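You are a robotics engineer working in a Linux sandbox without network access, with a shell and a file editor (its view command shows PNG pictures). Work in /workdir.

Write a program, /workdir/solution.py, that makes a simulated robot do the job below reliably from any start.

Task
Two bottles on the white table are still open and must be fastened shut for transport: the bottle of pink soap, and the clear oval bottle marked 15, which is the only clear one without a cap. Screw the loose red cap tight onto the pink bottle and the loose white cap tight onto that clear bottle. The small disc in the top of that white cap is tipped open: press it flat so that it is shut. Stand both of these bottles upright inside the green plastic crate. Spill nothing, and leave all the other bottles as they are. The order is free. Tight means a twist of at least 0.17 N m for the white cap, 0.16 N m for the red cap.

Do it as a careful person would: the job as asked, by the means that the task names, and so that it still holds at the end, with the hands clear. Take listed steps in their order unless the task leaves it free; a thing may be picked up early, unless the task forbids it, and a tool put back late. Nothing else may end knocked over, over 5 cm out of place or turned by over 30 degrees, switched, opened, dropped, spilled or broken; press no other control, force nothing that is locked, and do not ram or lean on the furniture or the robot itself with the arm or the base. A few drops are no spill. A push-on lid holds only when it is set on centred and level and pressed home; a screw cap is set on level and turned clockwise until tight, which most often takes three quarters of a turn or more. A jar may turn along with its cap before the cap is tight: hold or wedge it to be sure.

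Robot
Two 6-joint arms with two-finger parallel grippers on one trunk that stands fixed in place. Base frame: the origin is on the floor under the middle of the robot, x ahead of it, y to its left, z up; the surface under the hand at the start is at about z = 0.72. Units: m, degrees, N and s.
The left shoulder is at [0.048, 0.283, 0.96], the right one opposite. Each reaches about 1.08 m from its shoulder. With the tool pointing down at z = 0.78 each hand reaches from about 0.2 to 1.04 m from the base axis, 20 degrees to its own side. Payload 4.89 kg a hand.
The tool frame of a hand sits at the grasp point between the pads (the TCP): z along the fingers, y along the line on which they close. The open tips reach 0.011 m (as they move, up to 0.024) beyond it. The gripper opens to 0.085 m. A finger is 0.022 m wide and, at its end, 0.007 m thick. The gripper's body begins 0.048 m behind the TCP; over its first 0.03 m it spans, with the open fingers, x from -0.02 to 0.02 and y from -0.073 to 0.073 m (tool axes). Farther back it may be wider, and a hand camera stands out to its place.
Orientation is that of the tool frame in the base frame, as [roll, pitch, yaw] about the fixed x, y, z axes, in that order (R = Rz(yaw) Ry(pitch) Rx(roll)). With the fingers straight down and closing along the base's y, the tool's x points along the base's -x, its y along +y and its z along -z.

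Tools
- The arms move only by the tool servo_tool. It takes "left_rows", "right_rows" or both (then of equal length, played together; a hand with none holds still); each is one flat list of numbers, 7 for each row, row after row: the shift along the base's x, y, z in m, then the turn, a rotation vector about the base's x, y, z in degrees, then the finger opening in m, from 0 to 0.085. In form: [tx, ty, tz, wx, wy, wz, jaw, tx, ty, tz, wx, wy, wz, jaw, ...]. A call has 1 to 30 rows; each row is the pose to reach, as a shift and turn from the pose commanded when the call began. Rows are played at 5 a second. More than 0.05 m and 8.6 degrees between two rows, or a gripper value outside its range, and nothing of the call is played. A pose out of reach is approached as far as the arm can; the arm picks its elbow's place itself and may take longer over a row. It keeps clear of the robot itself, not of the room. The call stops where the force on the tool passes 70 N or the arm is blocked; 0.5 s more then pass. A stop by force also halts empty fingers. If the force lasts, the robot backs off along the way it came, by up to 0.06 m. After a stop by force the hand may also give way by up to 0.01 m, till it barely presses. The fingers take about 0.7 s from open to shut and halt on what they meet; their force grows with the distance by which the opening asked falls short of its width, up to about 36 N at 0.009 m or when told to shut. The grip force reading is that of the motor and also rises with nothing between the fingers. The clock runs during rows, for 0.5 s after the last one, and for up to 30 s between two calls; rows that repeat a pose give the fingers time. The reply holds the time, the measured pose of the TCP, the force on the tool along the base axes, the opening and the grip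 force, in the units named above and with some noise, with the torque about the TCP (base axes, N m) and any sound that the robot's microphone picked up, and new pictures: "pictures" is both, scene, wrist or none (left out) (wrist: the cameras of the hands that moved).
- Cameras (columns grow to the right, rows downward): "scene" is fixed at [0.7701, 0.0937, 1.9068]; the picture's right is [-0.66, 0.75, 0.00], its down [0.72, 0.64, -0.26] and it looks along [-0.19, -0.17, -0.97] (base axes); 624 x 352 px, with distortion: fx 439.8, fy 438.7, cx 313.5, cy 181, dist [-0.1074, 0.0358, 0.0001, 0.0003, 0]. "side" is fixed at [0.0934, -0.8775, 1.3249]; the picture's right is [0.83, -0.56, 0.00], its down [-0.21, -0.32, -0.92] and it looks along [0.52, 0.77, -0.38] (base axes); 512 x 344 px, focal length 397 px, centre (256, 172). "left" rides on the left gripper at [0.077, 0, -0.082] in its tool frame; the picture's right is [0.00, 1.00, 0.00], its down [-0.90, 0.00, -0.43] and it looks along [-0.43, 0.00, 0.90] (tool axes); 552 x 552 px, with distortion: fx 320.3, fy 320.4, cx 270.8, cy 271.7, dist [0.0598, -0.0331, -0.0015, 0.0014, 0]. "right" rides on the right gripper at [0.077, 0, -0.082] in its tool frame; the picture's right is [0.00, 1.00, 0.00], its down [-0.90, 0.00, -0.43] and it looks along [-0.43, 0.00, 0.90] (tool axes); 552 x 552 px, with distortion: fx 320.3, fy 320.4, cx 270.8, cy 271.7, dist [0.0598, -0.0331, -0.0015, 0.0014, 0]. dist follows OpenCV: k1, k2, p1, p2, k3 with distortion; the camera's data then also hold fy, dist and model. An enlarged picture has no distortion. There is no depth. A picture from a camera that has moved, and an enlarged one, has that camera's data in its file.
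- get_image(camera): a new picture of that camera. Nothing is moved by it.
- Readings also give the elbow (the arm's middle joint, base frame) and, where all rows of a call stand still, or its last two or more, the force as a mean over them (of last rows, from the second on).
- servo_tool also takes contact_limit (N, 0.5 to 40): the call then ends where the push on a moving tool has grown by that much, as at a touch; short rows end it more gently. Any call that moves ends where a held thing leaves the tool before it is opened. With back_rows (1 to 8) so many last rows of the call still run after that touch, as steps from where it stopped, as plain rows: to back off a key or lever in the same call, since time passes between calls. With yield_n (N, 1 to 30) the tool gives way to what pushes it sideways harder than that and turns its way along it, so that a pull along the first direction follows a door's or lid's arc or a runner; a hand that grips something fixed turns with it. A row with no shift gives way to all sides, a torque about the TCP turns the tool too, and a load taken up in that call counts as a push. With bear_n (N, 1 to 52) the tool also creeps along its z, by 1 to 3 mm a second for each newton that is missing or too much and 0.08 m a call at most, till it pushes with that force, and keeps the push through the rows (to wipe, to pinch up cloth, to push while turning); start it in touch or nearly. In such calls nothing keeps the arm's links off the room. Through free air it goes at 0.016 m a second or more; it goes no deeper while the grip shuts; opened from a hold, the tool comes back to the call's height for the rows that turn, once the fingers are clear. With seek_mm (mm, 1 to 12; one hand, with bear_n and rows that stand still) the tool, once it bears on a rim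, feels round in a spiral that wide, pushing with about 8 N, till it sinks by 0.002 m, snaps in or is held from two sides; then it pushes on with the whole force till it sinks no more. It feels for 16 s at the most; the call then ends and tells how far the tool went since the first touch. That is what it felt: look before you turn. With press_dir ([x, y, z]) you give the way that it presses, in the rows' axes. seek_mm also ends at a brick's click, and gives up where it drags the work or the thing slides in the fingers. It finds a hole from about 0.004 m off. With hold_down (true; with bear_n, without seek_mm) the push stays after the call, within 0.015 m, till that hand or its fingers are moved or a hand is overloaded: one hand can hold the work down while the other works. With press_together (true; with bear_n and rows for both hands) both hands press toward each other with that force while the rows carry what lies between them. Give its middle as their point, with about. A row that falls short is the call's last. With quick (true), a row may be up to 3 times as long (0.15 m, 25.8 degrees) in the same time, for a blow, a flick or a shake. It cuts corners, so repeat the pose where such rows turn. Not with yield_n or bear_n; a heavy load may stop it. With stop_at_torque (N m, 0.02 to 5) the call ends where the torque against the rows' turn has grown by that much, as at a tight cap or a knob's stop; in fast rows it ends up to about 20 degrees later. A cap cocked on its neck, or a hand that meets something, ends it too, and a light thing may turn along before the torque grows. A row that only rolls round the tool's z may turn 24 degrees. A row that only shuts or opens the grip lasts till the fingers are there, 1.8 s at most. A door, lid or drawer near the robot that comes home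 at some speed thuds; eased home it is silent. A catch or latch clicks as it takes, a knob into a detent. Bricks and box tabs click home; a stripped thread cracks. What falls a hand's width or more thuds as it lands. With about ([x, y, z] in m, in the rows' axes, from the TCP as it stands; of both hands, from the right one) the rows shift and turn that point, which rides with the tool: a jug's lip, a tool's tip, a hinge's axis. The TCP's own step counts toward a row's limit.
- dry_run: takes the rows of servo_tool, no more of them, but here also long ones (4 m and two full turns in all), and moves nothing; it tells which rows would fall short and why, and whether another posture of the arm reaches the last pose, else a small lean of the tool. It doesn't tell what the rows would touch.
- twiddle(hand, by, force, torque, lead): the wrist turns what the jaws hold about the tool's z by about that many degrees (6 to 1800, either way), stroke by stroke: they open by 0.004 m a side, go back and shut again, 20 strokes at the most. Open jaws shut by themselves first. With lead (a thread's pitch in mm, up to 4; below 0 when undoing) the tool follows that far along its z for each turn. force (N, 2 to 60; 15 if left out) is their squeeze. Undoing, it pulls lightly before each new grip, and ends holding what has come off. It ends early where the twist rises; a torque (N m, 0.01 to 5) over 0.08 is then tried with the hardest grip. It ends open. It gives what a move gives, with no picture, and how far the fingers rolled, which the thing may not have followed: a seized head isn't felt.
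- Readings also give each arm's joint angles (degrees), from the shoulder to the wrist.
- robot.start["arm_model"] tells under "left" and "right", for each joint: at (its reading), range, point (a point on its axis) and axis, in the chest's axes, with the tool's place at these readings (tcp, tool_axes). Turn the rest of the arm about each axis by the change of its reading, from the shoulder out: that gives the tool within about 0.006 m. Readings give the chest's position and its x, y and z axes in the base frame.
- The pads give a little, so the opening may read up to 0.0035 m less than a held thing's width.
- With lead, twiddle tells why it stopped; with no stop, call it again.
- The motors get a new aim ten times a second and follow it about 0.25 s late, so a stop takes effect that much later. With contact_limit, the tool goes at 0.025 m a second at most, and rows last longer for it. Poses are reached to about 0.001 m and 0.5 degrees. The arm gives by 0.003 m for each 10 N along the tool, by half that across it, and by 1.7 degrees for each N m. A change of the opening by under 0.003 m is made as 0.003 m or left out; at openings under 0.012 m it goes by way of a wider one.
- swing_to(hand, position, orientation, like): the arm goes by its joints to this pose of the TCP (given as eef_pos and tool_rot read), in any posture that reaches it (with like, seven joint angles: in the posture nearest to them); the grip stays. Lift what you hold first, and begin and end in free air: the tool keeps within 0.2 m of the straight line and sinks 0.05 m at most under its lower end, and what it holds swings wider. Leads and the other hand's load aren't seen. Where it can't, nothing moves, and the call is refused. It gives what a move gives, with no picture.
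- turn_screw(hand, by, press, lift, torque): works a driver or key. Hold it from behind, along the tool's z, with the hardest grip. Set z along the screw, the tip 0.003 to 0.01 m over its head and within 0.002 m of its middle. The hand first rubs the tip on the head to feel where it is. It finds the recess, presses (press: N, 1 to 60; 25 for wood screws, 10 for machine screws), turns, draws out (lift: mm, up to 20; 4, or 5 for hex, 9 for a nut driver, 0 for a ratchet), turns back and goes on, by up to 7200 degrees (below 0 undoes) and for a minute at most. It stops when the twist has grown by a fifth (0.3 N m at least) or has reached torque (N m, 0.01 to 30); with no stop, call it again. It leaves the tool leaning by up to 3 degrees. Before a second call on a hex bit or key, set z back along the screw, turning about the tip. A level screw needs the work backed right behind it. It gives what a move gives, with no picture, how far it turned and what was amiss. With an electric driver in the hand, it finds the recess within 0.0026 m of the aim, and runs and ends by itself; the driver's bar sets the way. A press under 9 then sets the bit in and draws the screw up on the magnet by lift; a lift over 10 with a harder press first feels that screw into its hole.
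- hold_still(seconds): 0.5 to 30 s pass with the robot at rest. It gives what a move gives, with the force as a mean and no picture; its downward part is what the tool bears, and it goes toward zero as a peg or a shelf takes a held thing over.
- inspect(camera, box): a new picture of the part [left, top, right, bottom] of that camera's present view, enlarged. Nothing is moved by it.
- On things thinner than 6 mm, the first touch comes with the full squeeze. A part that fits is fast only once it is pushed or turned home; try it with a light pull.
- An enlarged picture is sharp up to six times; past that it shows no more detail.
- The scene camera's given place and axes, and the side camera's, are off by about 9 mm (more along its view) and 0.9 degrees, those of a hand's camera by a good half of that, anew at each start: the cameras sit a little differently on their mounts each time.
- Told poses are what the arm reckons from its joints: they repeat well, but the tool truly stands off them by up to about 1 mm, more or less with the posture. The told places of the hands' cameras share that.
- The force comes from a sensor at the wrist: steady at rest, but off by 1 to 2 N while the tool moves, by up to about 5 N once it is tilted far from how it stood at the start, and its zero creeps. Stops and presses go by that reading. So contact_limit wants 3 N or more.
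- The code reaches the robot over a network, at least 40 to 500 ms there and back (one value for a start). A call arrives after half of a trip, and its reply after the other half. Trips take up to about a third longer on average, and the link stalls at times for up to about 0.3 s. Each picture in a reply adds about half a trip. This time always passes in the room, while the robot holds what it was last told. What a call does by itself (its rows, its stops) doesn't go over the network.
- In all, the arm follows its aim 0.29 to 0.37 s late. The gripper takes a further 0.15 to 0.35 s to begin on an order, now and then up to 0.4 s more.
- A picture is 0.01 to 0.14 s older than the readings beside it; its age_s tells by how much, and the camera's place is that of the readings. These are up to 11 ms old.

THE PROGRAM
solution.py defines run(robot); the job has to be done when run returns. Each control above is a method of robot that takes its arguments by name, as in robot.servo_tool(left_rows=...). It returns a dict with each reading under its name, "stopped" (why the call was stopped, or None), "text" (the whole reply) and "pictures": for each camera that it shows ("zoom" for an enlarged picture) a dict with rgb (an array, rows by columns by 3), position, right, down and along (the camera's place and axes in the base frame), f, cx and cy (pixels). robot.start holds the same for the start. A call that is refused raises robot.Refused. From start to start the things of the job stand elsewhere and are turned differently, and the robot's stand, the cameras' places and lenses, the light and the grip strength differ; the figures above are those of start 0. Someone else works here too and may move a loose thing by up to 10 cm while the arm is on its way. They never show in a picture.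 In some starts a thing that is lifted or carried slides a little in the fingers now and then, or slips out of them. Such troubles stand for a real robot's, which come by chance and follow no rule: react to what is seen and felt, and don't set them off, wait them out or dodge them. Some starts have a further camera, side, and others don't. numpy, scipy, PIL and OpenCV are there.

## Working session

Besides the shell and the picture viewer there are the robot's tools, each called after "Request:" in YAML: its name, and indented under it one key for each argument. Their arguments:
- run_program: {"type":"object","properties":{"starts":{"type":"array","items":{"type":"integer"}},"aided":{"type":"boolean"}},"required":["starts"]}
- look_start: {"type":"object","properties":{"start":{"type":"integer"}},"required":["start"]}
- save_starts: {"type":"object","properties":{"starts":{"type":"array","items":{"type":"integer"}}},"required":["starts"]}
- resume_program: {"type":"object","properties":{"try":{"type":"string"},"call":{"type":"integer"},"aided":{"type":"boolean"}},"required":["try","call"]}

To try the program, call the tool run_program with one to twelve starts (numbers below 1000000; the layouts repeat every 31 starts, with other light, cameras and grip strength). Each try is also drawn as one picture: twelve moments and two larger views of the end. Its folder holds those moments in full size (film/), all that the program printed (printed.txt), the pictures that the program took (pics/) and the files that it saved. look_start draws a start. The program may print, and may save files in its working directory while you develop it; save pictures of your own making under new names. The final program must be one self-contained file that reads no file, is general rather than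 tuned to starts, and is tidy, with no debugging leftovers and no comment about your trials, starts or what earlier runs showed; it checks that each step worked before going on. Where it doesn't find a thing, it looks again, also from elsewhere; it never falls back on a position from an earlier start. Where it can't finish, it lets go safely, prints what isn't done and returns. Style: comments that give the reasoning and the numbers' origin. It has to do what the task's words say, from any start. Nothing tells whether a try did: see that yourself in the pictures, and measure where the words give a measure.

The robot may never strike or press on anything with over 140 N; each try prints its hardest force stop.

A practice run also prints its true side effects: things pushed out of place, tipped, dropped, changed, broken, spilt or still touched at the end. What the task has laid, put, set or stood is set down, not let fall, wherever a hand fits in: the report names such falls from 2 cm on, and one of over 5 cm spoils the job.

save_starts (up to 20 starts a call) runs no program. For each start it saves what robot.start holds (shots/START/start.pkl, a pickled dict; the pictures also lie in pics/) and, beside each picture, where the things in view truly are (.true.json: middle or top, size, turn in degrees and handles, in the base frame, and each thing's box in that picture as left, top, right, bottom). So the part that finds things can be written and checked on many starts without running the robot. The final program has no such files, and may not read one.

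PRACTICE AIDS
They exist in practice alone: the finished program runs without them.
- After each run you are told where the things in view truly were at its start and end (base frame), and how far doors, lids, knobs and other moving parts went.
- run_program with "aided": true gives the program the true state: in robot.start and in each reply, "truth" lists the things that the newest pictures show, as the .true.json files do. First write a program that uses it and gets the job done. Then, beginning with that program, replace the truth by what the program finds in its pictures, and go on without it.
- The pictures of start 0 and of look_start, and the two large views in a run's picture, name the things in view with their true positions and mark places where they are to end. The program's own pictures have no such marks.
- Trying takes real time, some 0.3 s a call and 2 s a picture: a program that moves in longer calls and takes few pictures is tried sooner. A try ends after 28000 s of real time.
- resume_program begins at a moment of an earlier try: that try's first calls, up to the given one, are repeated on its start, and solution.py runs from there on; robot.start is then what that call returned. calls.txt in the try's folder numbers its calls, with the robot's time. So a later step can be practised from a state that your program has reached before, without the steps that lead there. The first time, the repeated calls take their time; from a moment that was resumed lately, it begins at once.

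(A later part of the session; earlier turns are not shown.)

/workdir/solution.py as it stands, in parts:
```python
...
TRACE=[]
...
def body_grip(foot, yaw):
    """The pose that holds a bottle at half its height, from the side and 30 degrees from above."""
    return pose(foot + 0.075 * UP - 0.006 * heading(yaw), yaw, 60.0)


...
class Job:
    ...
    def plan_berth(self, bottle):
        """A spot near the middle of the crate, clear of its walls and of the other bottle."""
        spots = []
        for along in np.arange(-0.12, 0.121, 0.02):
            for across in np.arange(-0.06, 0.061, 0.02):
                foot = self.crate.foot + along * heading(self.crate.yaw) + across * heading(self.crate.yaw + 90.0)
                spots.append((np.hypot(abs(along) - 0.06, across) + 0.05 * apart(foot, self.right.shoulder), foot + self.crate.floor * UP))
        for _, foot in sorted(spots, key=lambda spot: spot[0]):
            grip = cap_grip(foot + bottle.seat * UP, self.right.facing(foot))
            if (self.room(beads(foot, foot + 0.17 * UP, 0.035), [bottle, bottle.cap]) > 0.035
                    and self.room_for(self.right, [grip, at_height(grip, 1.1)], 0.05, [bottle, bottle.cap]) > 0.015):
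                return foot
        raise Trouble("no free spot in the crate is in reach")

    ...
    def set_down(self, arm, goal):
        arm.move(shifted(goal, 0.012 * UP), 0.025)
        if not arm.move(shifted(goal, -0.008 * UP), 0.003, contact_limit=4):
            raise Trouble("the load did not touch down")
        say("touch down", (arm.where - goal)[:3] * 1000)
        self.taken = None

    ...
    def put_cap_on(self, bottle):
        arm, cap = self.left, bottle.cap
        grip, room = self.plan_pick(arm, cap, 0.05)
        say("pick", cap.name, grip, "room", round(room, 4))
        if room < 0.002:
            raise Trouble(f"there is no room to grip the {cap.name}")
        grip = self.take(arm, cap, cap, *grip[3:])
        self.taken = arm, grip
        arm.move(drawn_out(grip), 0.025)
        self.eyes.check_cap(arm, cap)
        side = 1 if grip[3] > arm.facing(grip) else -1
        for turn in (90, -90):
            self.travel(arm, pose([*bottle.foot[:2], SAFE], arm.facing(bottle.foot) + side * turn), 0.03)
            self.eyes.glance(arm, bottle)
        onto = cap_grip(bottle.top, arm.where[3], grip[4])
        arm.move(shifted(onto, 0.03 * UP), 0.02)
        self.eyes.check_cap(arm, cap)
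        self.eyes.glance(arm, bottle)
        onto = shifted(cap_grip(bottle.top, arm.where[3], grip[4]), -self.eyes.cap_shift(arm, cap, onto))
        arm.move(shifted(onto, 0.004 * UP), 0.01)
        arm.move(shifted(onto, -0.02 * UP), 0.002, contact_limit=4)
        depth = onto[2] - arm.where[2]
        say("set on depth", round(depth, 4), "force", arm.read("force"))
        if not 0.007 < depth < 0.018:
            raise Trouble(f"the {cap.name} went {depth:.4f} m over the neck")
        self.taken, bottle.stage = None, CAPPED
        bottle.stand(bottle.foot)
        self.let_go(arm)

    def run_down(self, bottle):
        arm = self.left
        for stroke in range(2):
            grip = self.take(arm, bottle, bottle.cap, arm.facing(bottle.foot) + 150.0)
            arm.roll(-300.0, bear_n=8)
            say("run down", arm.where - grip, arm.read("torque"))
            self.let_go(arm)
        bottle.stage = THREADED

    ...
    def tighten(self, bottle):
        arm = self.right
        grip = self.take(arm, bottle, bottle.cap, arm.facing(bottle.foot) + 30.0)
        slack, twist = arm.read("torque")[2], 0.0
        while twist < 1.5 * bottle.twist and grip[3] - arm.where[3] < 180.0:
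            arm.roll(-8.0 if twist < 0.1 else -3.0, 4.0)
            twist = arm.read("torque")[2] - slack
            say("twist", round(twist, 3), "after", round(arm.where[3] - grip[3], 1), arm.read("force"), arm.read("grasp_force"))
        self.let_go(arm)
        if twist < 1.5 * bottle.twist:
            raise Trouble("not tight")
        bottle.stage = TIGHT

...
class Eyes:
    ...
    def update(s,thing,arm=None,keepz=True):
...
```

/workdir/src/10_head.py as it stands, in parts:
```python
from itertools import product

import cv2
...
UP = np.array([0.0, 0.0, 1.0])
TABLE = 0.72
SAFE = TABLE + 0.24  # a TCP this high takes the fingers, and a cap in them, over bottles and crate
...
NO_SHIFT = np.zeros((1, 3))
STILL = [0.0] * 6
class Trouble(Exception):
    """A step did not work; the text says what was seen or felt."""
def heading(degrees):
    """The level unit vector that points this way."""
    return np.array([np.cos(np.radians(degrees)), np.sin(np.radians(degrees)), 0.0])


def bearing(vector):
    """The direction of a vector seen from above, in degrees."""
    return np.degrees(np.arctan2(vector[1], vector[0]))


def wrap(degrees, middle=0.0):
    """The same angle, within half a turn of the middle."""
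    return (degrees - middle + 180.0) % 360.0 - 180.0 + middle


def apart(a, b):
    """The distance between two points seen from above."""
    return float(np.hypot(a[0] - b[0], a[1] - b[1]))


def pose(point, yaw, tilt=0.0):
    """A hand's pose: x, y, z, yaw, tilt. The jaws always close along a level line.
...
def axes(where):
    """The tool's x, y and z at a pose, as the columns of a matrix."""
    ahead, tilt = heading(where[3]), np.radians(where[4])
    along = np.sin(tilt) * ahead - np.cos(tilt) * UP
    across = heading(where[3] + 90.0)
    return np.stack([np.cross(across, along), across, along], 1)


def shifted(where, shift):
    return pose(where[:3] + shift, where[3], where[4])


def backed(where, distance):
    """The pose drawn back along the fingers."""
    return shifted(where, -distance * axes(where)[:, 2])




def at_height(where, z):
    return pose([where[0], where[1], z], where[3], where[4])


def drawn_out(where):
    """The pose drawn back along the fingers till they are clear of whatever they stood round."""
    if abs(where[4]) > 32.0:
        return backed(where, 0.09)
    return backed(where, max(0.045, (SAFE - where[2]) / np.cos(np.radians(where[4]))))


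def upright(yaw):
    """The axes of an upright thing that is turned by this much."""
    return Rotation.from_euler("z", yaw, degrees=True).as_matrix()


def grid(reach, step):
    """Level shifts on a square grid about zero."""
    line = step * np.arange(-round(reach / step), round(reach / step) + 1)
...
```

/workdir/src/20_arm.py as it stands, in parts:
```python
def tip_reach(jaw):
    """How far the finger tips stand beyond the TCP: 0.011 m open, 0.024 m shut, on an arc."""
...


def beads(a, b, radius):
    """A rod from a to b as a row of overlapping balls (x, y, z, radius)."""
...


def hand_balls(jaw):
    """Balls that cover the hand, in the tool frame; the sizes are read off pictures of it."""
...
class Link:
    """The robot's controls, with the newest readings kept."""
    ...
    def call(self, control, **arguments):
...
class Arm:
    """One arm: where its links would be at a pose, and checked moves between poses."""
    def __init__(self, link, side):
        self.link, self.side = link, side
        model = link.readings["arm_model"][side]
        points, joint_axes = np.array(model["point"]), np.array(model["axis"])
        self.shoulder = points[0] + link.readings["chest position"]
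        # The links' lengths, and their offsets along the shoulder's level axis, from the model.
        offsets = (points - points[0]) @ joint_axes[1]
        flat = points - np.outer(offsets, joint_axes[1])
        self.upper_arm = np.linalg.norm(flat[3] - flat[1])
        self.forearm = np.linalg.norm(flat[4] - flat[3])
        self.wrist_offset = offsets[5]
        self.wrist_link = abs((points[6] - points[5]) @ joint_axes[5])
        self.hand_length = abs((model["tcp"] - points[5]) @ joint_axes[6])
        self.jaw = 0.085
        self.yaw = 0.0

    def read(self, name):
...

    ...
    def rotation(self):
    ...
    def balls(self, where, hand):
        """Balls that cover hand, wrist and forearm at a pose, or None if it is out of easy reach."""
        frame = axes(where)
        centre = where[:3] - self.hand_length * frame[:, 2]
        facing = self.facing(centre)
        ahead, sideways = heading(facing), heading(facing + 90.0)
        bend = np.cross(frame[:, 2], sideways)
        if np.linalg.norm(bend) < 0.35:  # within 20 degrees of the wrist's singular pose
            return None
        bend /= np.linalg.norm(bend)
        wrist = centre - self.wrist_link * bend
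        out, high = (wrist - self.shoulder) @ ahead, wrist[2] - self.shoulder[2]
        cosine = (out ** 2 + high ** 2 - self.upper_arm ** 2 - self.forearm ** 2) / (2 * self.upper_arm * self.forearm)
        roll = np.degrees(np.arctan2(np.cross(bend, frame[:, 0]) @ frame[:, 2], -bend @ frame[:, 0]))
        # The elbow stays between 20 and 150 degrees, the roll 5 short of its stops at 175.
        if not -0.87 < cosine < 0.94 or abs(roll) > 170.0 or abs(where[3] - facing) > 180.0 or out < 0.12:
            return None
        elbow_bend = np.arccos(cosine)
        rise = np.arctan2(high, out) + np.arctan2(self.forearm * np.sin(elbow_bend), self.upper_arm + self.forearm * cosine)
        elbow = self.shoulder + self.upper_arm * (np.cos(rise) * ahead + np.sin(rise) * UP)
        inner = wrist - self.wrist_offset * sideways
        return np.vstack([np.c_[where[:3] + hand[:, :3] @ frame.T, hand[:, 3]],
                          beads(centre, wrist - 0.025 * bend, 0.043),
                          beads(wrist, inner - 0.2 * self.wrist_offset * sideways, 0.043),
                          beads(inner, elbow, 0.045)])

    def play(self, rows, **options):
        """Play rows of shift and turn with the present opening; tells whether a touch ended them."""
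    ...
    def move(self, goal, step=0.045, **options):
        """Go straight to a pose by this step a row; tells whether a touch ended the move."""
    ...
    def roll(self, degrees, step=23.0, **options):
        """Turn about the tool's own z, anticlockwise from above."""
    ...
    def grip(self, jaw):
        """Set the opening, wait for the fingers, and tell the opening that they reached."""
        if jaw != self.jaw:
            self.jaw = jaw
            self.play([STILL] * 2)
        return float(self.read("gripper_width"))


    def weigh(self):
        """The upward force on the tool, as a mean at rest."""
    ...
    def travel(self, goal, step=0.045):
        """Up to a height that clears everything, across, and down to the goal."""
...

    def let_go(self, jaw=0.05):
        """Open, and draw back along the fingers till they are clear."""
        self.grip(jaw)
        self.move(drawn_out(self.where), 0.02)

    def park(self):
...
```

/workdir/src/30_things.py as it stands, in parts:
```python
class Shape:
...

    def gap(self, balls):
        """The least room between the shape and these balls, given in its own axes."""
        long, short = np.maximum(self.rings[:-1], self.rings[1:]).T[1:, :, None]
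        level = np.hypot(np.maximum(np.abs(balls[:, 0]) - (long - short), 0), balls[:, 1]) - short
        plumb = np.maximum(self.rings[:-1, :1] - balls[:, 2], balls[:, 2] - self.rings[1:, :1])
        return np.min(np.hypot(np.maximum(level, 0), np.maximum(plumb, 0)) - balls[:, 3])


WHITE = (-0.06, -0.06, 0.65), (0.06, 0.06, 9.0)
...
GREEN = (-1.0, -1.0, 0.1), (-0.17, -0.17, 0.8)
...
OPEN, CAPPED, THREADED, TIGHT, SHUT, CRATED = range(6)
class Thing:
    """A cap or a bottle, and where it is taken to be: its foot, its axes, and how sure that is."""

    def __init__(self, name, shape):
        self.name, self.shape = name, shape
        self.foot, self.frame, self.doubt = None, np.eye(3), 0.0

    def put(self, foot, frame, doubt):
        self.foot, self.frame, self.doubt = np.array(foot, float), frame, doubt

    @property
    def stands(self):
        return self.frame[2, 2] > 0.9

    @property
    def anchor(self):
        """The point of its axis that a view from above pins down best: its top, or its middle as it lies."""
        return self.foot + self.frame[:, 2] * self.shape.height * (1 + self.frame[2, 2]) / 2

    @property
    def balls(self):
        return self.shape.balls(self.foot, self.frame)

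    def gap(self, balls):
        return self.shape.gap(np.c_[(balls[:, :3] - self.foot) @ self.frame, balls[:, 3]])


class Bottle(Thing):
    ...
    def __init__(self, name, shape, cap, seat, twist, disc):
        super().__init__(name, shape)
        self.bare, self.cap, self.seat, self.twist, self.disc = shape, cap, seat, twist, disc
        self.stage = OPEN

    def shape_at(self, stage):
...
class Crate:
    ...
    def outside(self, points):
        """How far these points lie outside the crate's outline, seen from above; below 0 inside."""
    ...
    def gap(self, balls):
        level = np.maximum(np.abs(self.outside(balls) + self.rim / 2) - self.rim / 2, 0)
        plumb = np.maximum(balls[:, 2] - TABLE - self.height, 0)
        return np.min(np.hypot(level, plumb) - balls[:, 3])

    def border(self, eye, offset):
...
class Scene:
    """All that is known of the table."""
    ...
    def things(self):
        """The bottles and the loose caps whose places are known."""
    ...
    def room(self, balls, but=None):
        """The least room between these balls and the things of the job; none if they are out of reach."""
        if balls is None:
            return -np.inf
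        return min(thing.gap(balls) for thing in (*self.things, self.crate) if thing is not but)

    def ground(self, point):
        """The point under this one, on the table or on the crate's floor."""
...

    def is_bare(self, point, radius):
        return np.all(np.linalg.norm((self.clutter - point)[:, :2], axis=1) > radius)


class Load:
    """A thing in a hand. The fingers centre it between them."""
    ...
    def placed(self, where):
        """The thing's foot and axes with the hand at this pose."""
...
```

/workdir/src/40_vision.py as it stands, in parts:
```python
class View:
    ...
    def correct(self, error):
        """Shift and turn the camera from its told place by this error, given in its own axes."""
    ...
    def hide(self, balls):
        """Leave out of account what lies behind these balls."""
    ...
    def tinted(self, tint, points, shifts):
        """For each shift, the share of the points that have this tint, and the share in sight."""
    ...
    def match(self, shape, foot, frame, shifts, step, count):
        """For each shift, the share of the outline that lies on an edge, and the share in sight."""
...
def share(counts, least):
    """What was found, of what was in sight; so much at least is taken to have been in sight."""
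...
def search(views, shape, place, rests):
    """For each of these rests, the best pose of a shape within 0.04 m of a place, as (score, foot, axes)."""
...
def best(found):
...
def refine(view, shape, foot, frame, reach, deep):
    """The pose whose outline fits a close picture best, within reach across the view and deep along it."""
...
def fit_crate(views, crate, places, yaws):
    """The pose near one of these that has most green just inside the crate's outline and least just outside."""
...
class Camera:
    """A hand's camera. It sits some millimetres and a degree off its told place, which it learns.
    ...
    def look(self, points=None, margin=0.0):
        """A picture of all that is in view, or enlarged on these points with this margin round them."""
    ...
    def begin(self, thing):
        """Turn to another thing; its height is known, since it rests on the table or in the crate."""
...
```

```bash
cd /workdir && cat > src/45_eyes.py <<'EOF'


class Missing(Trouble):
    """A thing is not where it was taken to be."""


class Eyes:
    """Finds the things of the job, and keeps their places up to date."""
    # The middles of the tiles that are searched: all of the table that the hands can work on.
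    places = [np.array([x, y, TABLE]) for x in np.arange(0.28, 0.82, 0.084) for y in np.arange(-0.63, 0.64, 0.084)]

    def __init__(self, scene, left, right):
        self.scene, self.left, self.right = scene, left, right
        self.cameras = {left: Camera(left), right: Camera(right)}
        self.surveys = 0

    def arm_for(self, thing):
        """The arm on the thing's side, once the other one is out of its way."""
        arm, other = (self.left, self.right) if thing.foot[1] > -0.15 else (self.right, self.left)
        other.park()
        return arm

    def overview(self):
        """Pictures of the whole table, as (camera, view); each survey takes them from other places."""
        x, y, z = ((0.45, 0.0, 1.2), (0.53, -0.05, 1.15), (0.4, 0.05, 1.12))[self.surveys % 3]
        stops = [(self.left, y + sideways) for sideways in (0.45, 0.22, 0.0, -0.22)]
        if self.surveys:  # by now something may lie in the crate
            stops = [(self.right, y - 0.42), (self.right, y - 0.24)] + stops
        pictures = []
        for arm, sideways in stops:
            (self.right if arm is self.left else self.left).park()
            arm.travel(pose([x + 0.06 * (arm is self.right), sideways, z], 0.0))
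            pictures.append((self.cameras[arm], self.cameras[arm].look()))
        self.surveys += 1
        return pictures

    def survey(self):
        """Find everything anew."""
        scene, pictures = self.scene, self.overview()

        def views():
            for camera, view in pictures:
                view.correct(camera.state[:6])
            return [view for _, view in pictures]

        for thing in scene.things:
            thing.foot = None
        self.find_crate(views(), self.places, np.arange(0, 180, 10))
        for bottle in scene.bottles:
            self.find(bottle, views())
            if bottle.stage == OPEN:
                self.find(bottle.cap, views())
        self.find_crate(views(), [scene.crate.foot], [bearing(scene.crate.frame[:, 0])])
        # Clutter is whatever no view shows as white table, and is not one of the job's things.
        points = np.mean(self.places, 0) + grid(0.6, 0.01)
        points = points[sum(view.tinted(WHITE, NO_SHIFT, points)[0] for view in views()) < 0.5]
        scene.clutter = points[np.all([thing.gaps(np.c_[points, np.zeros(len(points))]) > 0.025 for thing in scene.things], 0)]

    def find_crate(self, views, places, yaws):
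        crate, places = self.scene.crate, np.array(places)
        green = share(sum(view.tinted(GREEN, grid(0.08, 0.04) + 0.1 * UP, places) for view in views), 0.5)
        score, foot, frame = fit_crate(views, crate, places[green >= 0.6 * green.max()], yaws)
        say("crate", round(score, 2), foot, round(bearing(frame[:, 0]), 1))
        if score < 0.35:
            raise Missing("the green crate was not found")
        crate.foot, crate.frame = foot, frame

    def find(self, thing, views):
        """Search the overview for a thing, and look at its likeliest places from close by."""
        scene, found, tried = self.scene, [], []
        rests = thing.shape.rests(lying=False) + (thing.shape.rests(lying=True) if self.surveys > 1 else [])
        for place in map(scene.ground, self.places):
            found += search([view for view in views if not scene.crate.hides(place, view.eye)], thing.shape, place, rests)
        for score, foot, frame in sorted(found, key=lambda entry: -entry[0]):
            thing.put(foot, frame, 0.007)
            thing.settle(scene.ground(thing.middle))
            if score < 0.15 or len(tried) == 4:
                break
            if not scene.is_taken(thing.middle, thing) and all(np.linalg.norm(thing.anchor - other) > 0.015 for other in tried):
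                tried.append(thing.anchor)
                say("candidate", thing.name, round(score, 2), thing.foot, thing.frame[:, 2].round(2))
                with suppress(Missing):
                    return self.confirm(thing)
        thing.foot = None
        raise Missing(f"the {thing.name} was not found")

    def confirm(self, thing):
        arm = self.arm_for(thing)
        views = self.circle(arm, thing)
        if isinstance(thing, Bottle):
            bare, capped = (sum(refine(view, thing.shape_at(stage), thing.foot, thing.frame, 0.004, 0.004)[0] for view in views)
                            for stage in (OPEN, max(thing.stage, CAPPED)))
            say("bare", bare / 3, "capped", capped / 3)
            if thing.stage == OPEN and capped > bare:
                raise Missing("this bottle has a cap, so it is one of the others")
            if thing.stage == CAPPED and bare > capped:
                thing.reach(OPEN)
            if thing.stage >= SHUT:
                thing.reach(CRATED if thing.stands and self.scene.crate.outside(thing.foot) < 0 else SHUT)

    def circle(self, arm, thing):
        """Look at a thing from three sides, which pins it down whatever the camera's error."""
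        facing, views = arm.facing(thing.anchor), []
        side = 1 if arm.where[3] > arm.facing(arm.where) else -1
        for turn in (120, 0, -120):
            arm.travel(pose([*thing.anchor[:2], SAFE + 0.01], facing + side * turn))
            views.append(self.glance(arm, thing, again=bool(views)))
        self.cameras[arm].learnt = True
        for view in views:
            view.correct(self.cameras[arm].state[:6])
        return views

    def glance(self, arm, thing, again=False, load=None):
        """Look at a thing from where the hand is, and correct its place."""
        camera = self.cameras[arm]
        reach = max(0.012, 3 * thing.doubt) + (0.0 if camera.learnt else 0.015)
        for _ in range(3):  # the exposure differs from picture to picture
            view = camera.look(thing.balls, reach)
            if load:
                view.hide(load.balls(arm.where) + [0, 0, 0, 0.005])
            score, foot, frame = refine(view, thing.shape, thing.foot, thing.frame, reach, 0.003 if camera.learnt else 0.014)
            say("glance", arm.side, thing.name, round(score, 2), ((foot - thing.foot) * 1000).round(1), round(thing.doubt * 1000, 1))
            if score > 0.3:
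                break
        else:
            raise Missing(f"the {thing.name} is not where it was")
        seen = foot + (thing.anchor - thing.foot) @ thing.frame @ frame.T
        ray = (seen - view.eye) / np.linalg.norm(seen - view.eye)
        if camera.learnt and np.linalg.norm(np.cross(seen - thing.anchor, ray)) > 0.002 + 3 * thing.doubt:
            thing.doubt, again = 0.01, False  # it has been nudged, so what was known of it is void
        if not again:
            camera.begin(thing)
        anchor, doubt = camera.update(view, seen)
        thing.put([*(foot + anchor - seen)[:2], thing.foot[2]], frame, doubt)
        return view

    def look_round(self, arm, but):
        """Make sure that none of the other things has been put elsewhere."""
        view = self.cameras[arm].look()
        for thing in self.scene.things:
            found = [entry for shift in grid(0.084, 0.084) for entry in search([view], thing.shape, thing.foot + shift, [(thing.frame, 0.0)])]
            score, foot, _ = best(found) if found and thing is not but else (0.0, thing.foot, None)
            if apart(foot, thing.foot) > 0.02 and not self.scene.is_taken(foot + thing.middle - thing.foot, thing):
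                say("round", thing.name, round(score, 2), foot - thing.foot)
                if score > 0.55:
                    raise Missing(f"the {thing.name} has been moved")

    def check_crate(self, arm, load):
        """Fit the crate again from above, past the load; it may have been moved by 0.1 m."""
        view, crate = self.cameras[arm].look(), self.scene.crate
        view.hide(load.balls(arm.where) + [0, 0, 0, 0.01])
        self.find_crate([view], crate.foot + grid(0.084, 0.084), bearing(crate.frame[:, 0]) + np.arange(-20, 21, 10))

    def follow_slide(self, load):
        """See how far a cap has slid up or down in the fingers."""
        where = load.arm.where
        shifts = np.outer(np.arange(-0.012, 0.006, 0.0003), UP)
        view = self.cameras[load.arm].look(load.balls(where), 0.012)
        scores = share(view.match(load.thing.shape, *load.placed(where), shifts, 0.001, 300), 0.4)
        say("slide", load.thing.name, round(scores.max(), 2), round(shifts[scores.argmax(), 2] * 1000, 1))
        if scores.max() < 0.25:
            raise Trouble(f"the {load.thing.name} sits askew in the fingers")
        load.offset += shifts[scores.argmax()] @ axes(where)

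    def disc_is_flat(self, arm, bottle):
        self.circle(arm, bottle)
        return True
EOF
cat > src/50_job.py <<'EOF'


def cap_grip(thing, yaw, tilt=0.0):
    """The pose that grips an upright cap, loose or on its bottle, by its upper seven tenths."""
    lean = np.radians(tilt)
    pads = thing.anchor + (0.008 * np.cos(lean) + 0.011 * abs(np.sin(lean)) - 0.7 * thing.head.height) * UP
    return backed(pose(pads, yaw, tilt), tip_reach(2 * thing.head.long) - 0.008)


def body_grip(foot, yaw):
    """The pose that holds a bottle at half its height, from the side and 30 degrees from above."""
    return pose(foot + 0.075 * UP - 0.006 * heading(yaw), yaw, 60.0)


def turning_grip(thing, way, yaw, tilt, tilt_after):
    """The pose that grips a fallen thing so that the finger tips clear the table before and after
    the quarter turn that brings the direction way upward."""
    shape, lying = thing.shape, abs(thing.frame[2, 2]) < 0.5
    depth = min(0.01, shape.long / 3)
    needed = [0.003 + depth * np.cos(lean) + 0.011 * abs(np.sin(lean)) for lean in np.radians([tilt, tilt_after])]
    rise = np.maximum(np.subtract(needed, [shape.short, shape.height / 2][::1 if lying else -1]), 0.0)
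    return backed(pose(thing.middle + rise[0] * UP + rise[1] * heading(way), yaw, tilt), tip_reach(2 * shape.long) - depth)


def way_in(grip):
    """The poses through which a hand comes to a grip."""
    ready = drawn_out(grip)
    return [*np.linspace(at_height(ready, SAFE), ready, 4), *np.linspace(ready, grip, 9)]


class Planner:
    """Chooses grips and spots that leave room round hands, forearms and loads."""

    def __init__(self, scene):
        self.scene = scene

    def room_for(self, arm, poses, jaw, but):
        hand = hand_balls(jaw)
        return min(self.scene.room(arm.balls(where, hand), but) for where in poses)

    def roomiest(self, arm, thing, grips, jaw):
        """The first of these grips that leaves 0.008 m of room, else the roomiest; with its room."""
        found = []
        for grip in grips:
            found.append((self.room_for(arm, way_in(grip), jaw, thing), grip))
            if found[-1][0] >= 0.008:
                break
        return best(found)

    def pick(self, arm, cap):
        """The least tilted grip on a loose cap."""
        options = product((0, 10, -10, 20, -20, 30, -30), sorted(range(-160, 161, 10), key=abs))
        return self.roomiest(arm, cap, (cap_grip(cap, arm.facing(cap.foot) + turn, tilt) for tilt, turn in options), 0.05)

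    def grip_near(self, arm, bottle, turn):
        """A grip on a bottle's cap, as near as may be to this turn from the wrist's mid roll."""
        turns = sorted(np.arange(-70.0, 71.0, 10.0), key=lambda other: abs(other - turn))
        return self.roomiest(arm, bottle, (cap_grip(bottle, arm.facing(bottle.foot) + other) for other in turns), 0.05)

    def is_free(self, foot, thing, room):
        post = beads(foot, foot + thing.shape.height * UP, thing.shape.long)
        return self.scene.is_bare(foot, thing.shape.long + 0.025) and self.scene.room(post, thing) > room

    def station(self, bottle, left, right):
        """A spot where the left hand can hold the bottle while the right one turns the cap, and the left's yaw."""
        middle = np.array([0.52, 0.22, TABLE])  # both arms reach all within 0.14 m of this point with ease
        spots = [foot for foot in [bottle.foot, *(middle + grid(0.14, 0.02))] if apart(foot, middle) <= 0.141]
        options = sorted(product(spots, (-90.0, -75.0, -105.0, -60.0, -120.0)),
                         key=lambda option: apart(option[0], bottle.foot) + 0.5 * apart(option[0], middle) + 0.0005 * abs(option[1] + 90))
        for foot, yaw in options:
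            cap = shifted(cap_grip(bottle, right.facing(foot)), foot - bottle.foot)
            if (self.is_free(foot, bottle, 0.03) and self.room_for(left, way_in(body_grip(foot, yaw)), 0.085, bottle) > 0.015
                    and self.room_for(right, way_in(cap), 0.085, bottle) > 0.015):
                return foot, yaw
        raise Trouble(f"there is no free spot to hold the {bottle.name} at")

    def berth(self, arm, load, yaw):
        """The hand's pose for a spot in one half of the crate, well clear of the walls and the other bottle."""
        crate, bottle = self.scene.crate, load.thing
        spots = [(np.hypot(abs(along) - 0.07, across), self.scene.ground(crate.foot + crate.frame @ [along, across, 0]))
                 for along in np.arange(-0.13, 0.131, 0.02) for across in np.arange(-0.08, 0.081, 0.02)]
        for _, foot in sorted(spots, key=lambda spot: spot[0] + 0.05 * apart(spot[1], arm.shoulder)):
            goal = load.hand(foot, yaw, 0.0)
            if self.scene.room(load.balls(goal), bottle) > 0.035 and self.room_for(arm, [goal, at_height(goal, 1.1)], 0.05, bottle) > 0.015:
                return goal
        raise Trouble("no free spot in the crate is in reach")

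    def height(self, load, start, goal):
        """The least height at which hand and load get from over one pose to over the other."""
        hand = hand_balls(2 * load.thing.shape.long)
        wanted = min(0.022, self.scene.room(load.balls(start), load.thing) - 0.003)
        for z in np.arange(max(start[2], goal[2]) + 0.025, 1.15, 0.015):
            way = np.linspace(at_height(start, z), at_height(goal, z), 25)
            balls = np.vstack([load.balls(where) for where in way])
            if (self.scene.room(balls, load.thing) > wanted and balls[:, 2].min() > TABLE + 0.018
                    and min(self.scene.room(load.arm.balls(where, hand), load.thing) for where in way) > 0.003):
                return z
        raise Trouble(f"there is no way to carry the {load.thing.name}")

    def turn(self, arm, thing, jaw):
        """A grip on a fallen thing and a goal for it, a quarter turn nearer to upright.

        Where only a plumb grip has room, as in the crate, the goal is an open spot to lay it at first.
        """
        axis, facing = thing.frame[:, 2], arm.facing(thing.middle)
        ways = [bearing(axis)] if abs(axis[2]) < 0.5 else facing + np.arange(0, 360, 20)
        spots = sorted(np.array([0.54, 0.16, TABLE]) + grid(0.24, 0.03), key=lambda spot: apart(spot, thing.middle))
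        for tilt in (45, 35, 55, 30, 15, 0, -15):
            for way, sense in product(ways, (-1, 1)):
                after = sense * (90 - tilt) if tilt >= 30 else -sense * tilt
                grip = turning_grip(thing, way, wrap(way + 90 - 90 * sense, facing), -sense * tilt, after)
                if self.room_for(arm, way_in(grip), jaw, thing) < 0.003:
                    continue
                load = Load(arm, thing, grip)
                for spot in (spot for spot in spots if self.is_free(spot, thing, 0.03 if tilt >= 30 else 0.1)):
                    for yaw in grip[3] + np.array(sorted(range(-180, 181, 30), key=abs)):
                        goal = load.resting(spot, yaw, after)
                        if self.room_for(arm, way_in(goal)[::-1], jaw, thing) > 0.012:
                            return grip, goal
        raise Trouble(f"there is no room to stand the {thing.name} up")


class Job:
    """The steps of the job. Each checks its outcome and raises Trouble where that is amiss."""

    def __init__(self, robot):
        link = Link(robot)
        self.left, self.right = Arm(link, "left"), Arm(link, "right")
        self.scene = Scene()
        self.eyes, self.plan = Eyes(self.scene, self.left, self.right), Planner(self.scene)
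        self.load = None

    def close_on(self, arm, thing, grip, width):
        """Go the last way to a grip, feeling for anything in the way, and shut the fingers."""
        arm.move(backed(grip, 0.03), 0.02)
        if arm.move(grip, 0.005, contact_limit=6):
            raise Trouble(f"the fingers met something on their way to the {thing.name}")
        found = arm.grip(0.0)
        if not width - 0.009 < found < width + 0.003:
            raise Trouble(f"the fingers read {found:.4f} m on the {thing.name}, not {width:.4f}")

    def take_cap(self, arm, thing, yaw, tilt=0.0):
        """Come down along the fingers on a cap, loose or on its bottle, look from close by, and grip it."""
        arm.grip(0.05)
        if not isinstance(thing, Bottle):
            arm.travel(drawn_out(cap_grip(thing, yaw, tilt)))
            self.eyes.look_round(arm, thing)
            self.eyes.glance(arm, thing)
            arm.move(backed(cap_grip(thing, yaw, tilt), 0.05), 0.03)
        else:
            arm.travel(backed(cap_grip(thing, yaw), 0.06))
        self.eyes.glance(arm, thing)
        self.close_on(arm, thing, cap_grip(thing, yaw, tilt), 2 * thing.head.long)

    def lift_bottle(self, arm, bottle, turn):
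        """Take a bottle by its cap; its weight, about 2 N or more, shows that the thread holds."""
        room, grip = self.plan.grip_near(arm, bottle, turn)
        if room < -0.002:
            raise Trouble(f"there is no room to grip the {bottle.name}")
        arm.travel(at_height(grip, SAFE))
        empty = arm.weigh()
        self.take_cap(arm, bottle, grip[3])
        self.load = Load(arm, bottle, arm.where)
        arm.move(shifted(arm.where, 0.008 * UP), 0.004)
        weight = empty - arm.weigh()
        say("weight", bottle.name, round(weight, 2))
        if weight < 0.8:
            bottle.reach(CAPPED)
            raise Trouble(f"the {bottle.name} did not come up with its cap")

    def carry(self, goal):
        """Bring the load over this pose of the hand, no higher than it has to be."""
        arm = self.load.arm
        z = self.plan.height(self.load, arm.where, goal)
        arm.move(at_height(arm.where, z), 0.025)
        arm.move(at_height(goal, z), 0.025)

    def set_down(self, goal):
        """Lower the load till it is felt to stand, and let go. It may have slid some way down the fingers."""
        load, arm = self.load, self.load.arm
        arm.move(shifted(goal, 0.02 * UP), 0.025)
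        touched = arm.move(shifted(goal, -0.01 * UP), 0.003, contact_limit=4)
        say("touch down", touched, ((arm.where - goal)[:3] * 1000).round(1))
        load.thing.put(*load.placed(arm.where), 0.004)
        load.thing.settle(self.scene.ground(load.thing.middle))
        self.load = None
        arm.let_go()
        if not touched:
            raise Trouble(f"the {load.thing.name} was not felt to touch down")

    def put_cap_on(self, bottle):
        arm, cap = self.left, bottle.cap
        room, grip = self.plan.pick(arm, cap)
        say("pick", cap.name, grip, "room", round(room, 4))
        if room < 0.001:
            raise Trouble(f"there is no room to grip the {cap.name}")
        self.right.park()
        self.take_cap(arm, cap, *grip[3:])
        load = self.load = Load(arm, cap, arm.where)
        arm.move(drawn_out(load.home), 0.025)
        # With the same roll as at the pick, what error the camera has left is the same for cap and neck.
        yaw, tilt = grip[3] - arm.facing(grip) + arm.facing(bottle.foot), grip[4]
        arm.travel(pose([*bottle.foot[:2], SAFE], yaw), 0.03)
        self.eyes.glance(arm, bottle, load=load)
        arm.move(load.hand(bottle.anchor + 0.025 * UP, yaw, tilt), 0.02)
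        self.eyes.follow_slide(load)
        bottle.reach(CAPPED)
        # The cap has about 1 mm of play. Where it lands on the neck's rim, it is lifted and tried next to that.
        neck = bottle.foot + bottle.bare.height * UP
        for aside in [np.zeros(3)] + [radius * heading(yaw + turn) for radius in (0.0012, 0.0024) for turn in (0, 180, 60, 240, 120, 300)]:
            onto = load.hand(neck + aside, yaw, tilt)
            arm.move(shifted(onto, 0.004 * UP), 0.01)
            arm.move(shifted(onto, -0.02 * UP), 0.002, contact_limit=4)
            depth = onto[2] - arm.where[2]
            say("set on depth", round(depth * 1000, 1), "aside", aside * 1000)
            if depth > 0.006:
                break
            arm.move(shifted(arm.where, 0.004 * UP), 0.01)
        if not 0.006 < depth < 0.018:
            bottle.reach(OPEN)
            raise Trouble(f"the {cap.name} went {depth:.4f} m over the neck")
        self.load, bottle.doubt = None, 0.002
        arm.let_go()

    def run_down(self, bottle):
        """Turn the cap down, under a light push, till the bottle turns with it: the thread is one turn long."""
        arm = self.left
        self.right.park()
        for _ in range(2):
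            self.take_cap(arm, bottle, arm.facing(bottle.foot) + 150.0)
            before = arm.where
            arm.roll(-300.0, bear_n=8)
            say("run down", ((arm.where - before)[:3] * 1000).round(1), arm.read("torque"))
            arm.let_go()
            bottle.reach(THREADED)
            self.eyes.refind_turned(arm, bottle)

    def hold(self, bottle):
        """Bring the bottle to a spot that both hands reach, and grip its body there with the left."""
        arm = self.left
        self.right.park()
        foot, yaw = self.plan.station(bottle, self.left, self.right)
        # The oval bottle is held by its broad faces.
        turn = wrap(2 * (yaw - bearing(bottle.frame[:, 0]))) / 2 if bottle.shape.long > bottle.shape.short else 0.0
        say("station", foot, yaw, turn)
        if apart(foot, bottle.foot) > 0.005 or abs(turn) > 8.0:
            self.lift_bottle(arm, bottle, -turn / 2)
            goal = self.load.hand(foot, arm.where[3] + turn, 0.0)
            self.carry(goal)
            self.set_down(goal)
        arm.travel(pose([*bottle.foot[:2], SAFE], arm.where[3]))
        self.eyes.look_round(arm, bottle)
        self.eyes.glance(arm, bottle)
        arm.grip(0.085)
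        ready = drawn_out(body_grip(bottle.foot, yaw))
        arm.travel(pose([*ready[:2], SAFE], yaw))
        arm.move(at_height(ready, SAFE))
        arm.move(ready, 0.03)
        self.eyes.glance(arm, bottle)
        self.close_on(arm, bottle, body_grip(bottle.foot, yaw), 2 * bottle.shape.short)
        bottle.doubt = 0.004

    def tighten(self, bottle):
        """Turn the cap in small steps, reading the twist at rest, till it is twice what is asked."""
        arm, twist = self.right, 0.0
        for _ in range(3):
            self.take_cap(arm, bottle, arm.facing(bottle.foot) + 60.0)
            start, slack, twists = arm.where[3], arm.read("torque")[2], [0.0] * 3
            while twists[-1] < 2 * bottle.twist and start - arm.where[3] < 180.0:
                arm.roll(-8.0 if twists[-1] < 0.1 else -3.0, 4.0)
                twists.append(arm.read("torque")[2] - slack)
                if min(twists[-3:]) > 1.4 * bottle.twist:  # a weak grip slips on the cap before that
                    break
            twist = min(twists[-2:]) if twists[-1] < 2 * bottle.twist else twists[-1]
            say("twist", np.round(twists[3:], 2), "after", round(arm.where[3] - start, 1), arm.read("force"), arm.read("grasp_force"))
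            arm.let_go()
            bottle.doubt = 0.002
            if twist > 1.4 * bottle.twist:
                return bottle.reach(TIGHT)
        raise Trouble(f"the {bottle.cap.name} reached only {twist:.2f} N m")

    def shut_disc(self, bottle):
        """Press the disc with the shut finger tips till they bear on the cap's rim, twice and crosswise."""
        arm = self.right
        for _ in range(3):
            arm.grip(0.0)
            for turn in (-45.0, 45.0):
                flat = pose(bottle.anchor + tip_reach(0.0) * UP, arm.facing(bottle.foot) + turn)
                arm.travel(shifted(flat, 0.02 * UP), 0.02)
                if not arm.move(shifted(flat, -0.005 * UP), 0.003, contact_limit=4):
                    raise Trouble("the fingers did not meet the disc")
                first = arm.where[2]
                arm.play([STILL] * 6, bear_n=44)  # a disc may take up to 40 N
                say("press", round((first - flat[2]) * 1000, 1), round((arm.where[2] - flat[2]) * 1000, 1), arm.read("force"))
                arm.move(shifted(flat, 0.04 * UP), 0.01)
            arm.grip(0.05)
            if self.eyes.disc_is_flat(arm, bottle):
                return
        raise Trouble("the disc does not stay shut")

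    def fasten(self, bottle):
        self.hold(bottle)
        self.eyes.circle(self.right, bottle)
        if bottle.stage < TIGHT:
            self.tighten(bottle)
        if bottle.disc:
            self.shut_disc(bottle)
        bottle.reach(SHUT)
        self.left.let_go()
        bottle.doubt = 0.004
        self.left.park()

    def put_in_crate(self, bottle):
        arm = self.right
        self.left.park()
        self.lift_bottle(arm, bottle, 0.0)
        yaw = arm.where[3]
        self.carry(self.plan.berth(arm, self.load, yaw))
        self.eyes.check_crate(arm, self.load)
        goal = self.plan.berth(arm, self.load, yaw)
        arm.move(at_height(goal, arm.where[2]), 0.025)
        self.set_down(goal)
        self.eyes.glance(arm, bottle)
        bottle.reach(CRATED)

    def stand_up(self, thing):
        """Give a fallen thing a quarter turn; a cap on its head needs two."""
        jaw = min(0.085, 2 * thing.shape.long + 0.02)
        arm = self.eyes.arm_for(thing)
        grip, goal = self.plan.turn(arm, thing, jaw)
        say("turn", thing.name, grip, goal)
        arm.grip(jaw)
        arm.travel(at_height(drawn_out(grip), SAFE))
        arm.move(drawn_out(grip), 0.03)
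        before = thing.middle
        self.eyes.glance(arm, thing)
        self.close_on(arm, thing, shifted(grip, thing.middle - before), 2 * thing.shape.long)
        self.load = Load(arm, thing, arm.where)
        self.carry(goal)
        self.set_down(goal)
        thing.doubt = 0.008
        arm.park()
        self.eyes.confirm(thing)

    def urgency(self, bottle):
        """Open bottles are capped first, so that nothing can spill; a hemmed-in cap waits till there is room."""
        if bottle.stage == OPEN:
            room, grip = self.plan.pick(self.left, bottle.cap)
            return 1.0 if room >= 0.008 and not grip[4] else 3.0 - min(room, 0.008) + 1e-4 * abs(grip[4])
        return 0.0 if bottle.stage == CAPPED else 2.5 - 0.1 * bottle.stage - 0.01 * bottle.disc

    def work(self):
        steps = {OPEN: self.put_cap_on, CAPPED: self.run_down, THREADED: self.fasten, TIGHT: self.fasten, SHUT: self.put_in_crate}
        while any(bottle.stage != CRATED for bottle in self.scene.bottles):
            fallen = [thing for thing in self.scene.things if not thing.stands]
            if fallen:
                self.stand_up(fallen[0])
            else:
                bottle = min((bottle for bottle in self.scene.bottles if bottle.stage != CRATED), key=self.urgency)
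                steps[bottle.stage](bottle)
        self.left.park()
        for bottle in self.scene.bottles:  # the second bottle might have upset the first
            self.right.travel(pose([*bottle.foot[:2], SAFE], self.right.facing(bottle.foot)))
            self.eyes.glance(self.right, bottle)
        self.right.park()

    def make_safe(self):
        """Put back what a hand still holds, and take both hands clear."""
        load = self.load
        if load and load.arm.read("gripper_width") > 0.015:
            load.arm.move(shifted(load.arm.where, 0.02 * UP), 0.01)
            load.thing.put(*load.placed(load.home), 0.004)
            self.carry(load.home)
            self.set_down(load.home)
        self.load = None
        for arm in (self.right, self.left):
            if arm.where[2] < SAFE - 0.01:
                arm.let_go()
            arm.park()


def run(robot):
    job = Job(robot)
    for _ in range(10):  # whatever goes wrong, the work goes on from a fresh look at the table
        try:
            job.make_safe()
            job.eyes.survey()
            job.work()
            print("Both bottles are shut and stand in the crate.")
            return
        except Trouble as trouble:
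            print(f"Starting over from a fresh look: {trouble}.")
            report(job, trouble)
    with suppress(Trouble):
        job.make_safe()
    left = ("put its cap on", "screw its cap down", "tighten its cap", "shut its disc", "stand it in the crate")
    for bottle in job.scene.bottles:
        steps = [step for stage, step in enumerate(left) if stage >= bottle.stage and (bottle.disc or stage != TIGHT)]
        print(f"Not done for the {bottle.name}: {', '.join(steps) or 'the last check that it stands in the crate'}.")
EOF
python3 - <<'EOF'
s=open('src/10_head.py').read()
s=s.replace("from itertools import product\n","from contextlib import suppress\nfrom itertools import product\n")
open('src/10_head.py','w').write(s)
s=open('src/20_arm.py').read()
s=s.replace("        self.jaw = 0.085\n","        self.jaw = self.opening = 0.085\n")
s=s.replace("            self.jaw = jaw\n","            self.jaw, self.opening = jaw, jaw or self.opening\n")
s=s.replace('''    def let_go(self, jaw=0.05):
        """Open, and draw back along the fingers till they are clear."""
        self.grip(jaw)
''','''    def let_go(self):
        """Open as wide as before the grip, and draw back along the fingers till they are clear."""
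        self.grip(self.opening)
''')
s=s.replace('''        return np.vstack([np.c_[where[:3] + hand[:, :3] @ frame.T, hand[:, 3]],
                          beads(centre, wrist - 0.025 * bend, 0.043),
                          beads(wrist, inner - 0.2 * self.wrist_offset * sideways, 0.043),
                          beads(inner, elbow, 0.045)])
''','''        balls = np.vstack([np.c_[where[:3] + hand[:, :3] @ frame.T, hand[:, 3]],
                           beads(centre, wrist - 0.025 * bend, 0.043),
                           beads(wrist, inner - 0.2 * self.wrist_offset * sideways, 0.043),
                           beads(inner, elbow, 0.045)])
        return balls if np.min(balls[:, 2] - balls[:, 3]) > TABLE + 0.002 else None
''')
s=s.replace("or None if it is out of easy reach.","or None if it is out of easy reach or too low.")
open('src/20_arm.py','w').write(s)
s=open('src/30_things.py').read()
s=s.replace('''    def gap(self, balls):
        """The least room between the shape and these balls, given in its own axes."""''','''    def gaps(self, balls):
        """The room between the shape and each of these balls, given in its own axes."""''')
s=s.replace("return np.min(np.hypot(np.maximum(level, 0), np.maximum(plumb, 0)) - balls[:, 3])","return np.hypot(np.maximum(level, 0), np.maximum(plumb, 0)).min(0) - balls[:, 3]")
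s=s.replace('''    def gap(self, balls):
        return self.shape.gap(np.c_''','''    def gaps(self, balls):
        return self.shape.gaps(np.c_''')
s=s.replace("    def gap(self, balls):\n        level = np.maximum(np.abs(self.outside","    def gaps(self, balls):\n        level = np.maximum(np.abs(self.outside")
s=s.replace("return np.min(np.hypot(level, plumb) - balls[:, 3])\n","""return np.hypot(level, plumb) - balls[:, 3]

    def hides(self, point, eye):
        \"\"\"Whether a wall stands between this point of the table and this eye.\"\"\"
        return (self.outside(point) < 0) != (self.outside(point + (eye - point) * self.height / (eye - point)[2]) < 0)
""")
s=s.replace("return min(thing.gap(balls) for","return min(thing.gaps(balls).min() for")
s=s.replace('''        self.name, self.shape = name, shape
        self.foot, self.frame, self.doubt''','''        self.name, self.shape = name, shape
        self.head = shape  # the cap by which it is gripped
        self.foot, self.frame, self.doubt''')
s=s.replace("        self.stage = OPEN\n","        self.head, self.stage = cap.shape, OPEN\n")
s=s.replace('''    @property
    def stands(self):''','''    def settle(self, ground):
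        """Take the thing to rest at this point's height, plumb or level, whichever it nearly is."""
        middle, axis = self.middle, self.frame[:, 2]
        lying = abs(axis[2]) < 0.7
        self.frame = Rotation.align_vectors([heading(bearing(axis)) if lying else np.sign(axis[2]) * UP], [axis])[0].as_matrix() @ self.frame
        middle[2] = ground[2] + (self.shape.short if lying else self.shape.height / 2)
        self.foot = middle - self.shape.height / 2 * self.frame[:, 2]

    @property
    def middle(self):
        return self.foot + self.shape.height / 2 * self.frame[:, 2]

    @property
    def stands(self):''')
s=s.replace('''    def is_bare(self''','''    def is_taken(self, point, but):
        return any(thing.gaps(np.array([[*point, 0.0]]))[0] <= 0 for thing in self.things if thing is not but)

    def is_bare(self''')
s+='''
    def resting(self, spot, yaw, tilt):
        """The hand's pose that rests the thing with its middle over this spot."""
        where = pose(spot, yaw, tilt)
        balls = self.balls(where)
        return shifted(where, spot - [*balls[:, :2].mean(0), balls[:, 2].min()])
'''
open('src/30_things.py','w').write(s)
s=open('src/45_eyes.py').read()
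s=s.replace('''    def look_round(''','''    def refind_turned(self, arm, bottle):
        """Find a bottle that may have turned any way and wandered a little."""
        view = self.cameras[arm].look(bottle.balls, 0.025)
        _, foot, frame = best(refine(view, bottle.shape, bottle.foot, frame, 0.012, 0.003) for frame, _ in bottle.shape.rests(lying=False)[::1])
        bottle.put([*foot[:2], bottle.foot[2]], frame, 0.003)

    def look_round(''')
open('src/45_eyes.py','w').write(s)
EOF
cat > dev/hooks.py <<'EOF'


import pickle, time, traceback
np.set_printoptions(precision=4, suppress=True, linewidth=200)
LOG=[]; TRACE=[]; DATA=[]; TRUTH={}; NOW=[0]
def say(*a):
    LOG.append(f'{NOW[0]:6.1f} '+' '.join(str(round(x,3) if isinstance(x,float) else x) for x in a)); TRACE.append('### '+LOG[-1])
_call=Link.call
def _traced(self,control,**a):
    rep=_call(self,control,**a); NOW[0]=self.readings['t']
    for t in rep.get('truth') or []:
        if t['centre'][0]<0.85: TRUTH[t['name']]=t
    if control=='servo_tool':
        for side in ('left','right'):
            if side+'_rows' in a:
                r=np.reshape(a[side+'_rows'],(-1,7)); o={k:v for k,v in a.items() if 'rows' not in k}
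                extra=[l for l in rep['text'].split('\n') if not l.startswith(('left','right','chest','t:','ok'))]
                TRACE.append(f"#{len([x for x in TRACE if not x.startswith('###')])+1} {rep['t']} {side} n{len(r)} {r[-1].round(4).tolist()} {o} -> {rep[side+'_eef_pos']} {rep[side+'_tool_rot']} F{rep[side+'_force']} T{rep[side+'_torque']} w{rep[side+'_gripper_width']} {extra}")
    else: TRACE.append(f"#{len([x for x in TRACE if not x.startswith('###')])+1} {control} {a}")
    return rep
Link.call=_traced
_look=Camera.look
def _looked(self,*a,**k):
    import sys
    v=_look(self,*a,**k); arm=self.arm; p=arm.link.readings['pictures']['zoom']; f=sys._getframe(1); th=f.f_locals.get('thing') or f.f_locals.get('bottle') or getattr(f.f_locals.get('load'),'thing',None)
    DATA.append(dict(tag=f.f_code.co_name,by=f.f_back.f_code.co_name,side=arm.side,t=NOW[0],pos=arm.read('eef_pos'),rot=arm.rotation.as_matrix(),jaw=arm.jaw,width=arm.read('gripper_width'),err=self.state[:6].copy(),learnt=self.learnt,
        thing=th and dict(name=th.name,foot=th.foot,frame=th.frame,stage=getattr(th,'stage',None)),pic={**p,'rgb':cv2.imencode('.jpg',p['rgb'],[1,97,cv2.IMWRITE_JPEG_SAMPLING_FACTOR,cv2.IMWRITE_JPEG_SAMPLING_FACTOR_444])[1]},truth={k:dict(v) for k,v in TRUTH.items()}))
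    say('pic',len(DATA)-1,DATA[-1]['tag']) if DATA[-1]['tag']!='glance' else None
    return v
Camera.look=_looked
_cam=Camera.__init__
def _caminit(self,arm):
    if arm.side not in (arm.link.readings.get('pictures') or {}): arm.link.call('get_image',camera=arm.side)
    _cam(self,arm)
Camera.__init__=_caminit
def report(job,trouble):
    say('TROUBLE',trouble,job.left.where,job.right.where); print('   t',NOW[0],'pic',len(DATA),[f.name for f in traceback.extract_tb(trouble.__traceback__)][1:])
_run=run
def run(robot):
    try: _run(robot)
    except Exception as e:
        print(traceback.format_exc()[-900:])
    open('trace.txt','w').write('\n'.join(TRACE)); open('log.txt','w').write('\n'.join(LOG)); pickle.dump(DATA,open('data.pkl','wb'))
    print('t',NOW[0],'cpu',round(time.process_time()),'pics',len(DATA))
EOF
cat > build.sh <<'EOF'
#!/bin/bash
cd /workdir
if [ "$1" = final ]; then cat src/*.py | grep -v '^ *say(\|^ *report(' > solution.py
else cat src/*.py dev/hooks.py "$@" > solution.py; fi
python3 -m py_compile solution.py && python3 -m pyflakes solution.py 2>/dev/null; wc -l solution.py
EOF
chmod +x build.sh; ./build.sh; python3 -c "import scipy,cv2,sys;print(scipy.__version__,cv2.__version__,sys.version)"
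```

```text
1298 solution.py
1.16.1 4.12.0 3.13.15 (main, Aug  5 2026, 12:25:43) [GCC 15.3.0]
```

```bash
cd /workdir && python3 - <<'EOF'
s=open('src/30_things.py').read()
s=s.replace("self.frame = Rotation.align_vectors([heading(bearing(axis)) if lying else np.sign(axis[2]) * UP], [axis])[0].as_matrix() @ self.frame",
"wanted = heading(bearing(axis)) if lying else np.sign(axis[2]) * UP\n        self.frame = Rotation.from_rotvec(np.cross(axis, wanted)).as_matrix() @ self.frame")
open('src/30_things.py','w').write(s)
s=open('src/45_eyes.py').read()
s=s.replace("rests(lying=False)[::1])","rests(lying=False))")
open('src/45_eyes.py','w').write(s)
EOF
./build.sh
```

```text
1299 solution.py
```

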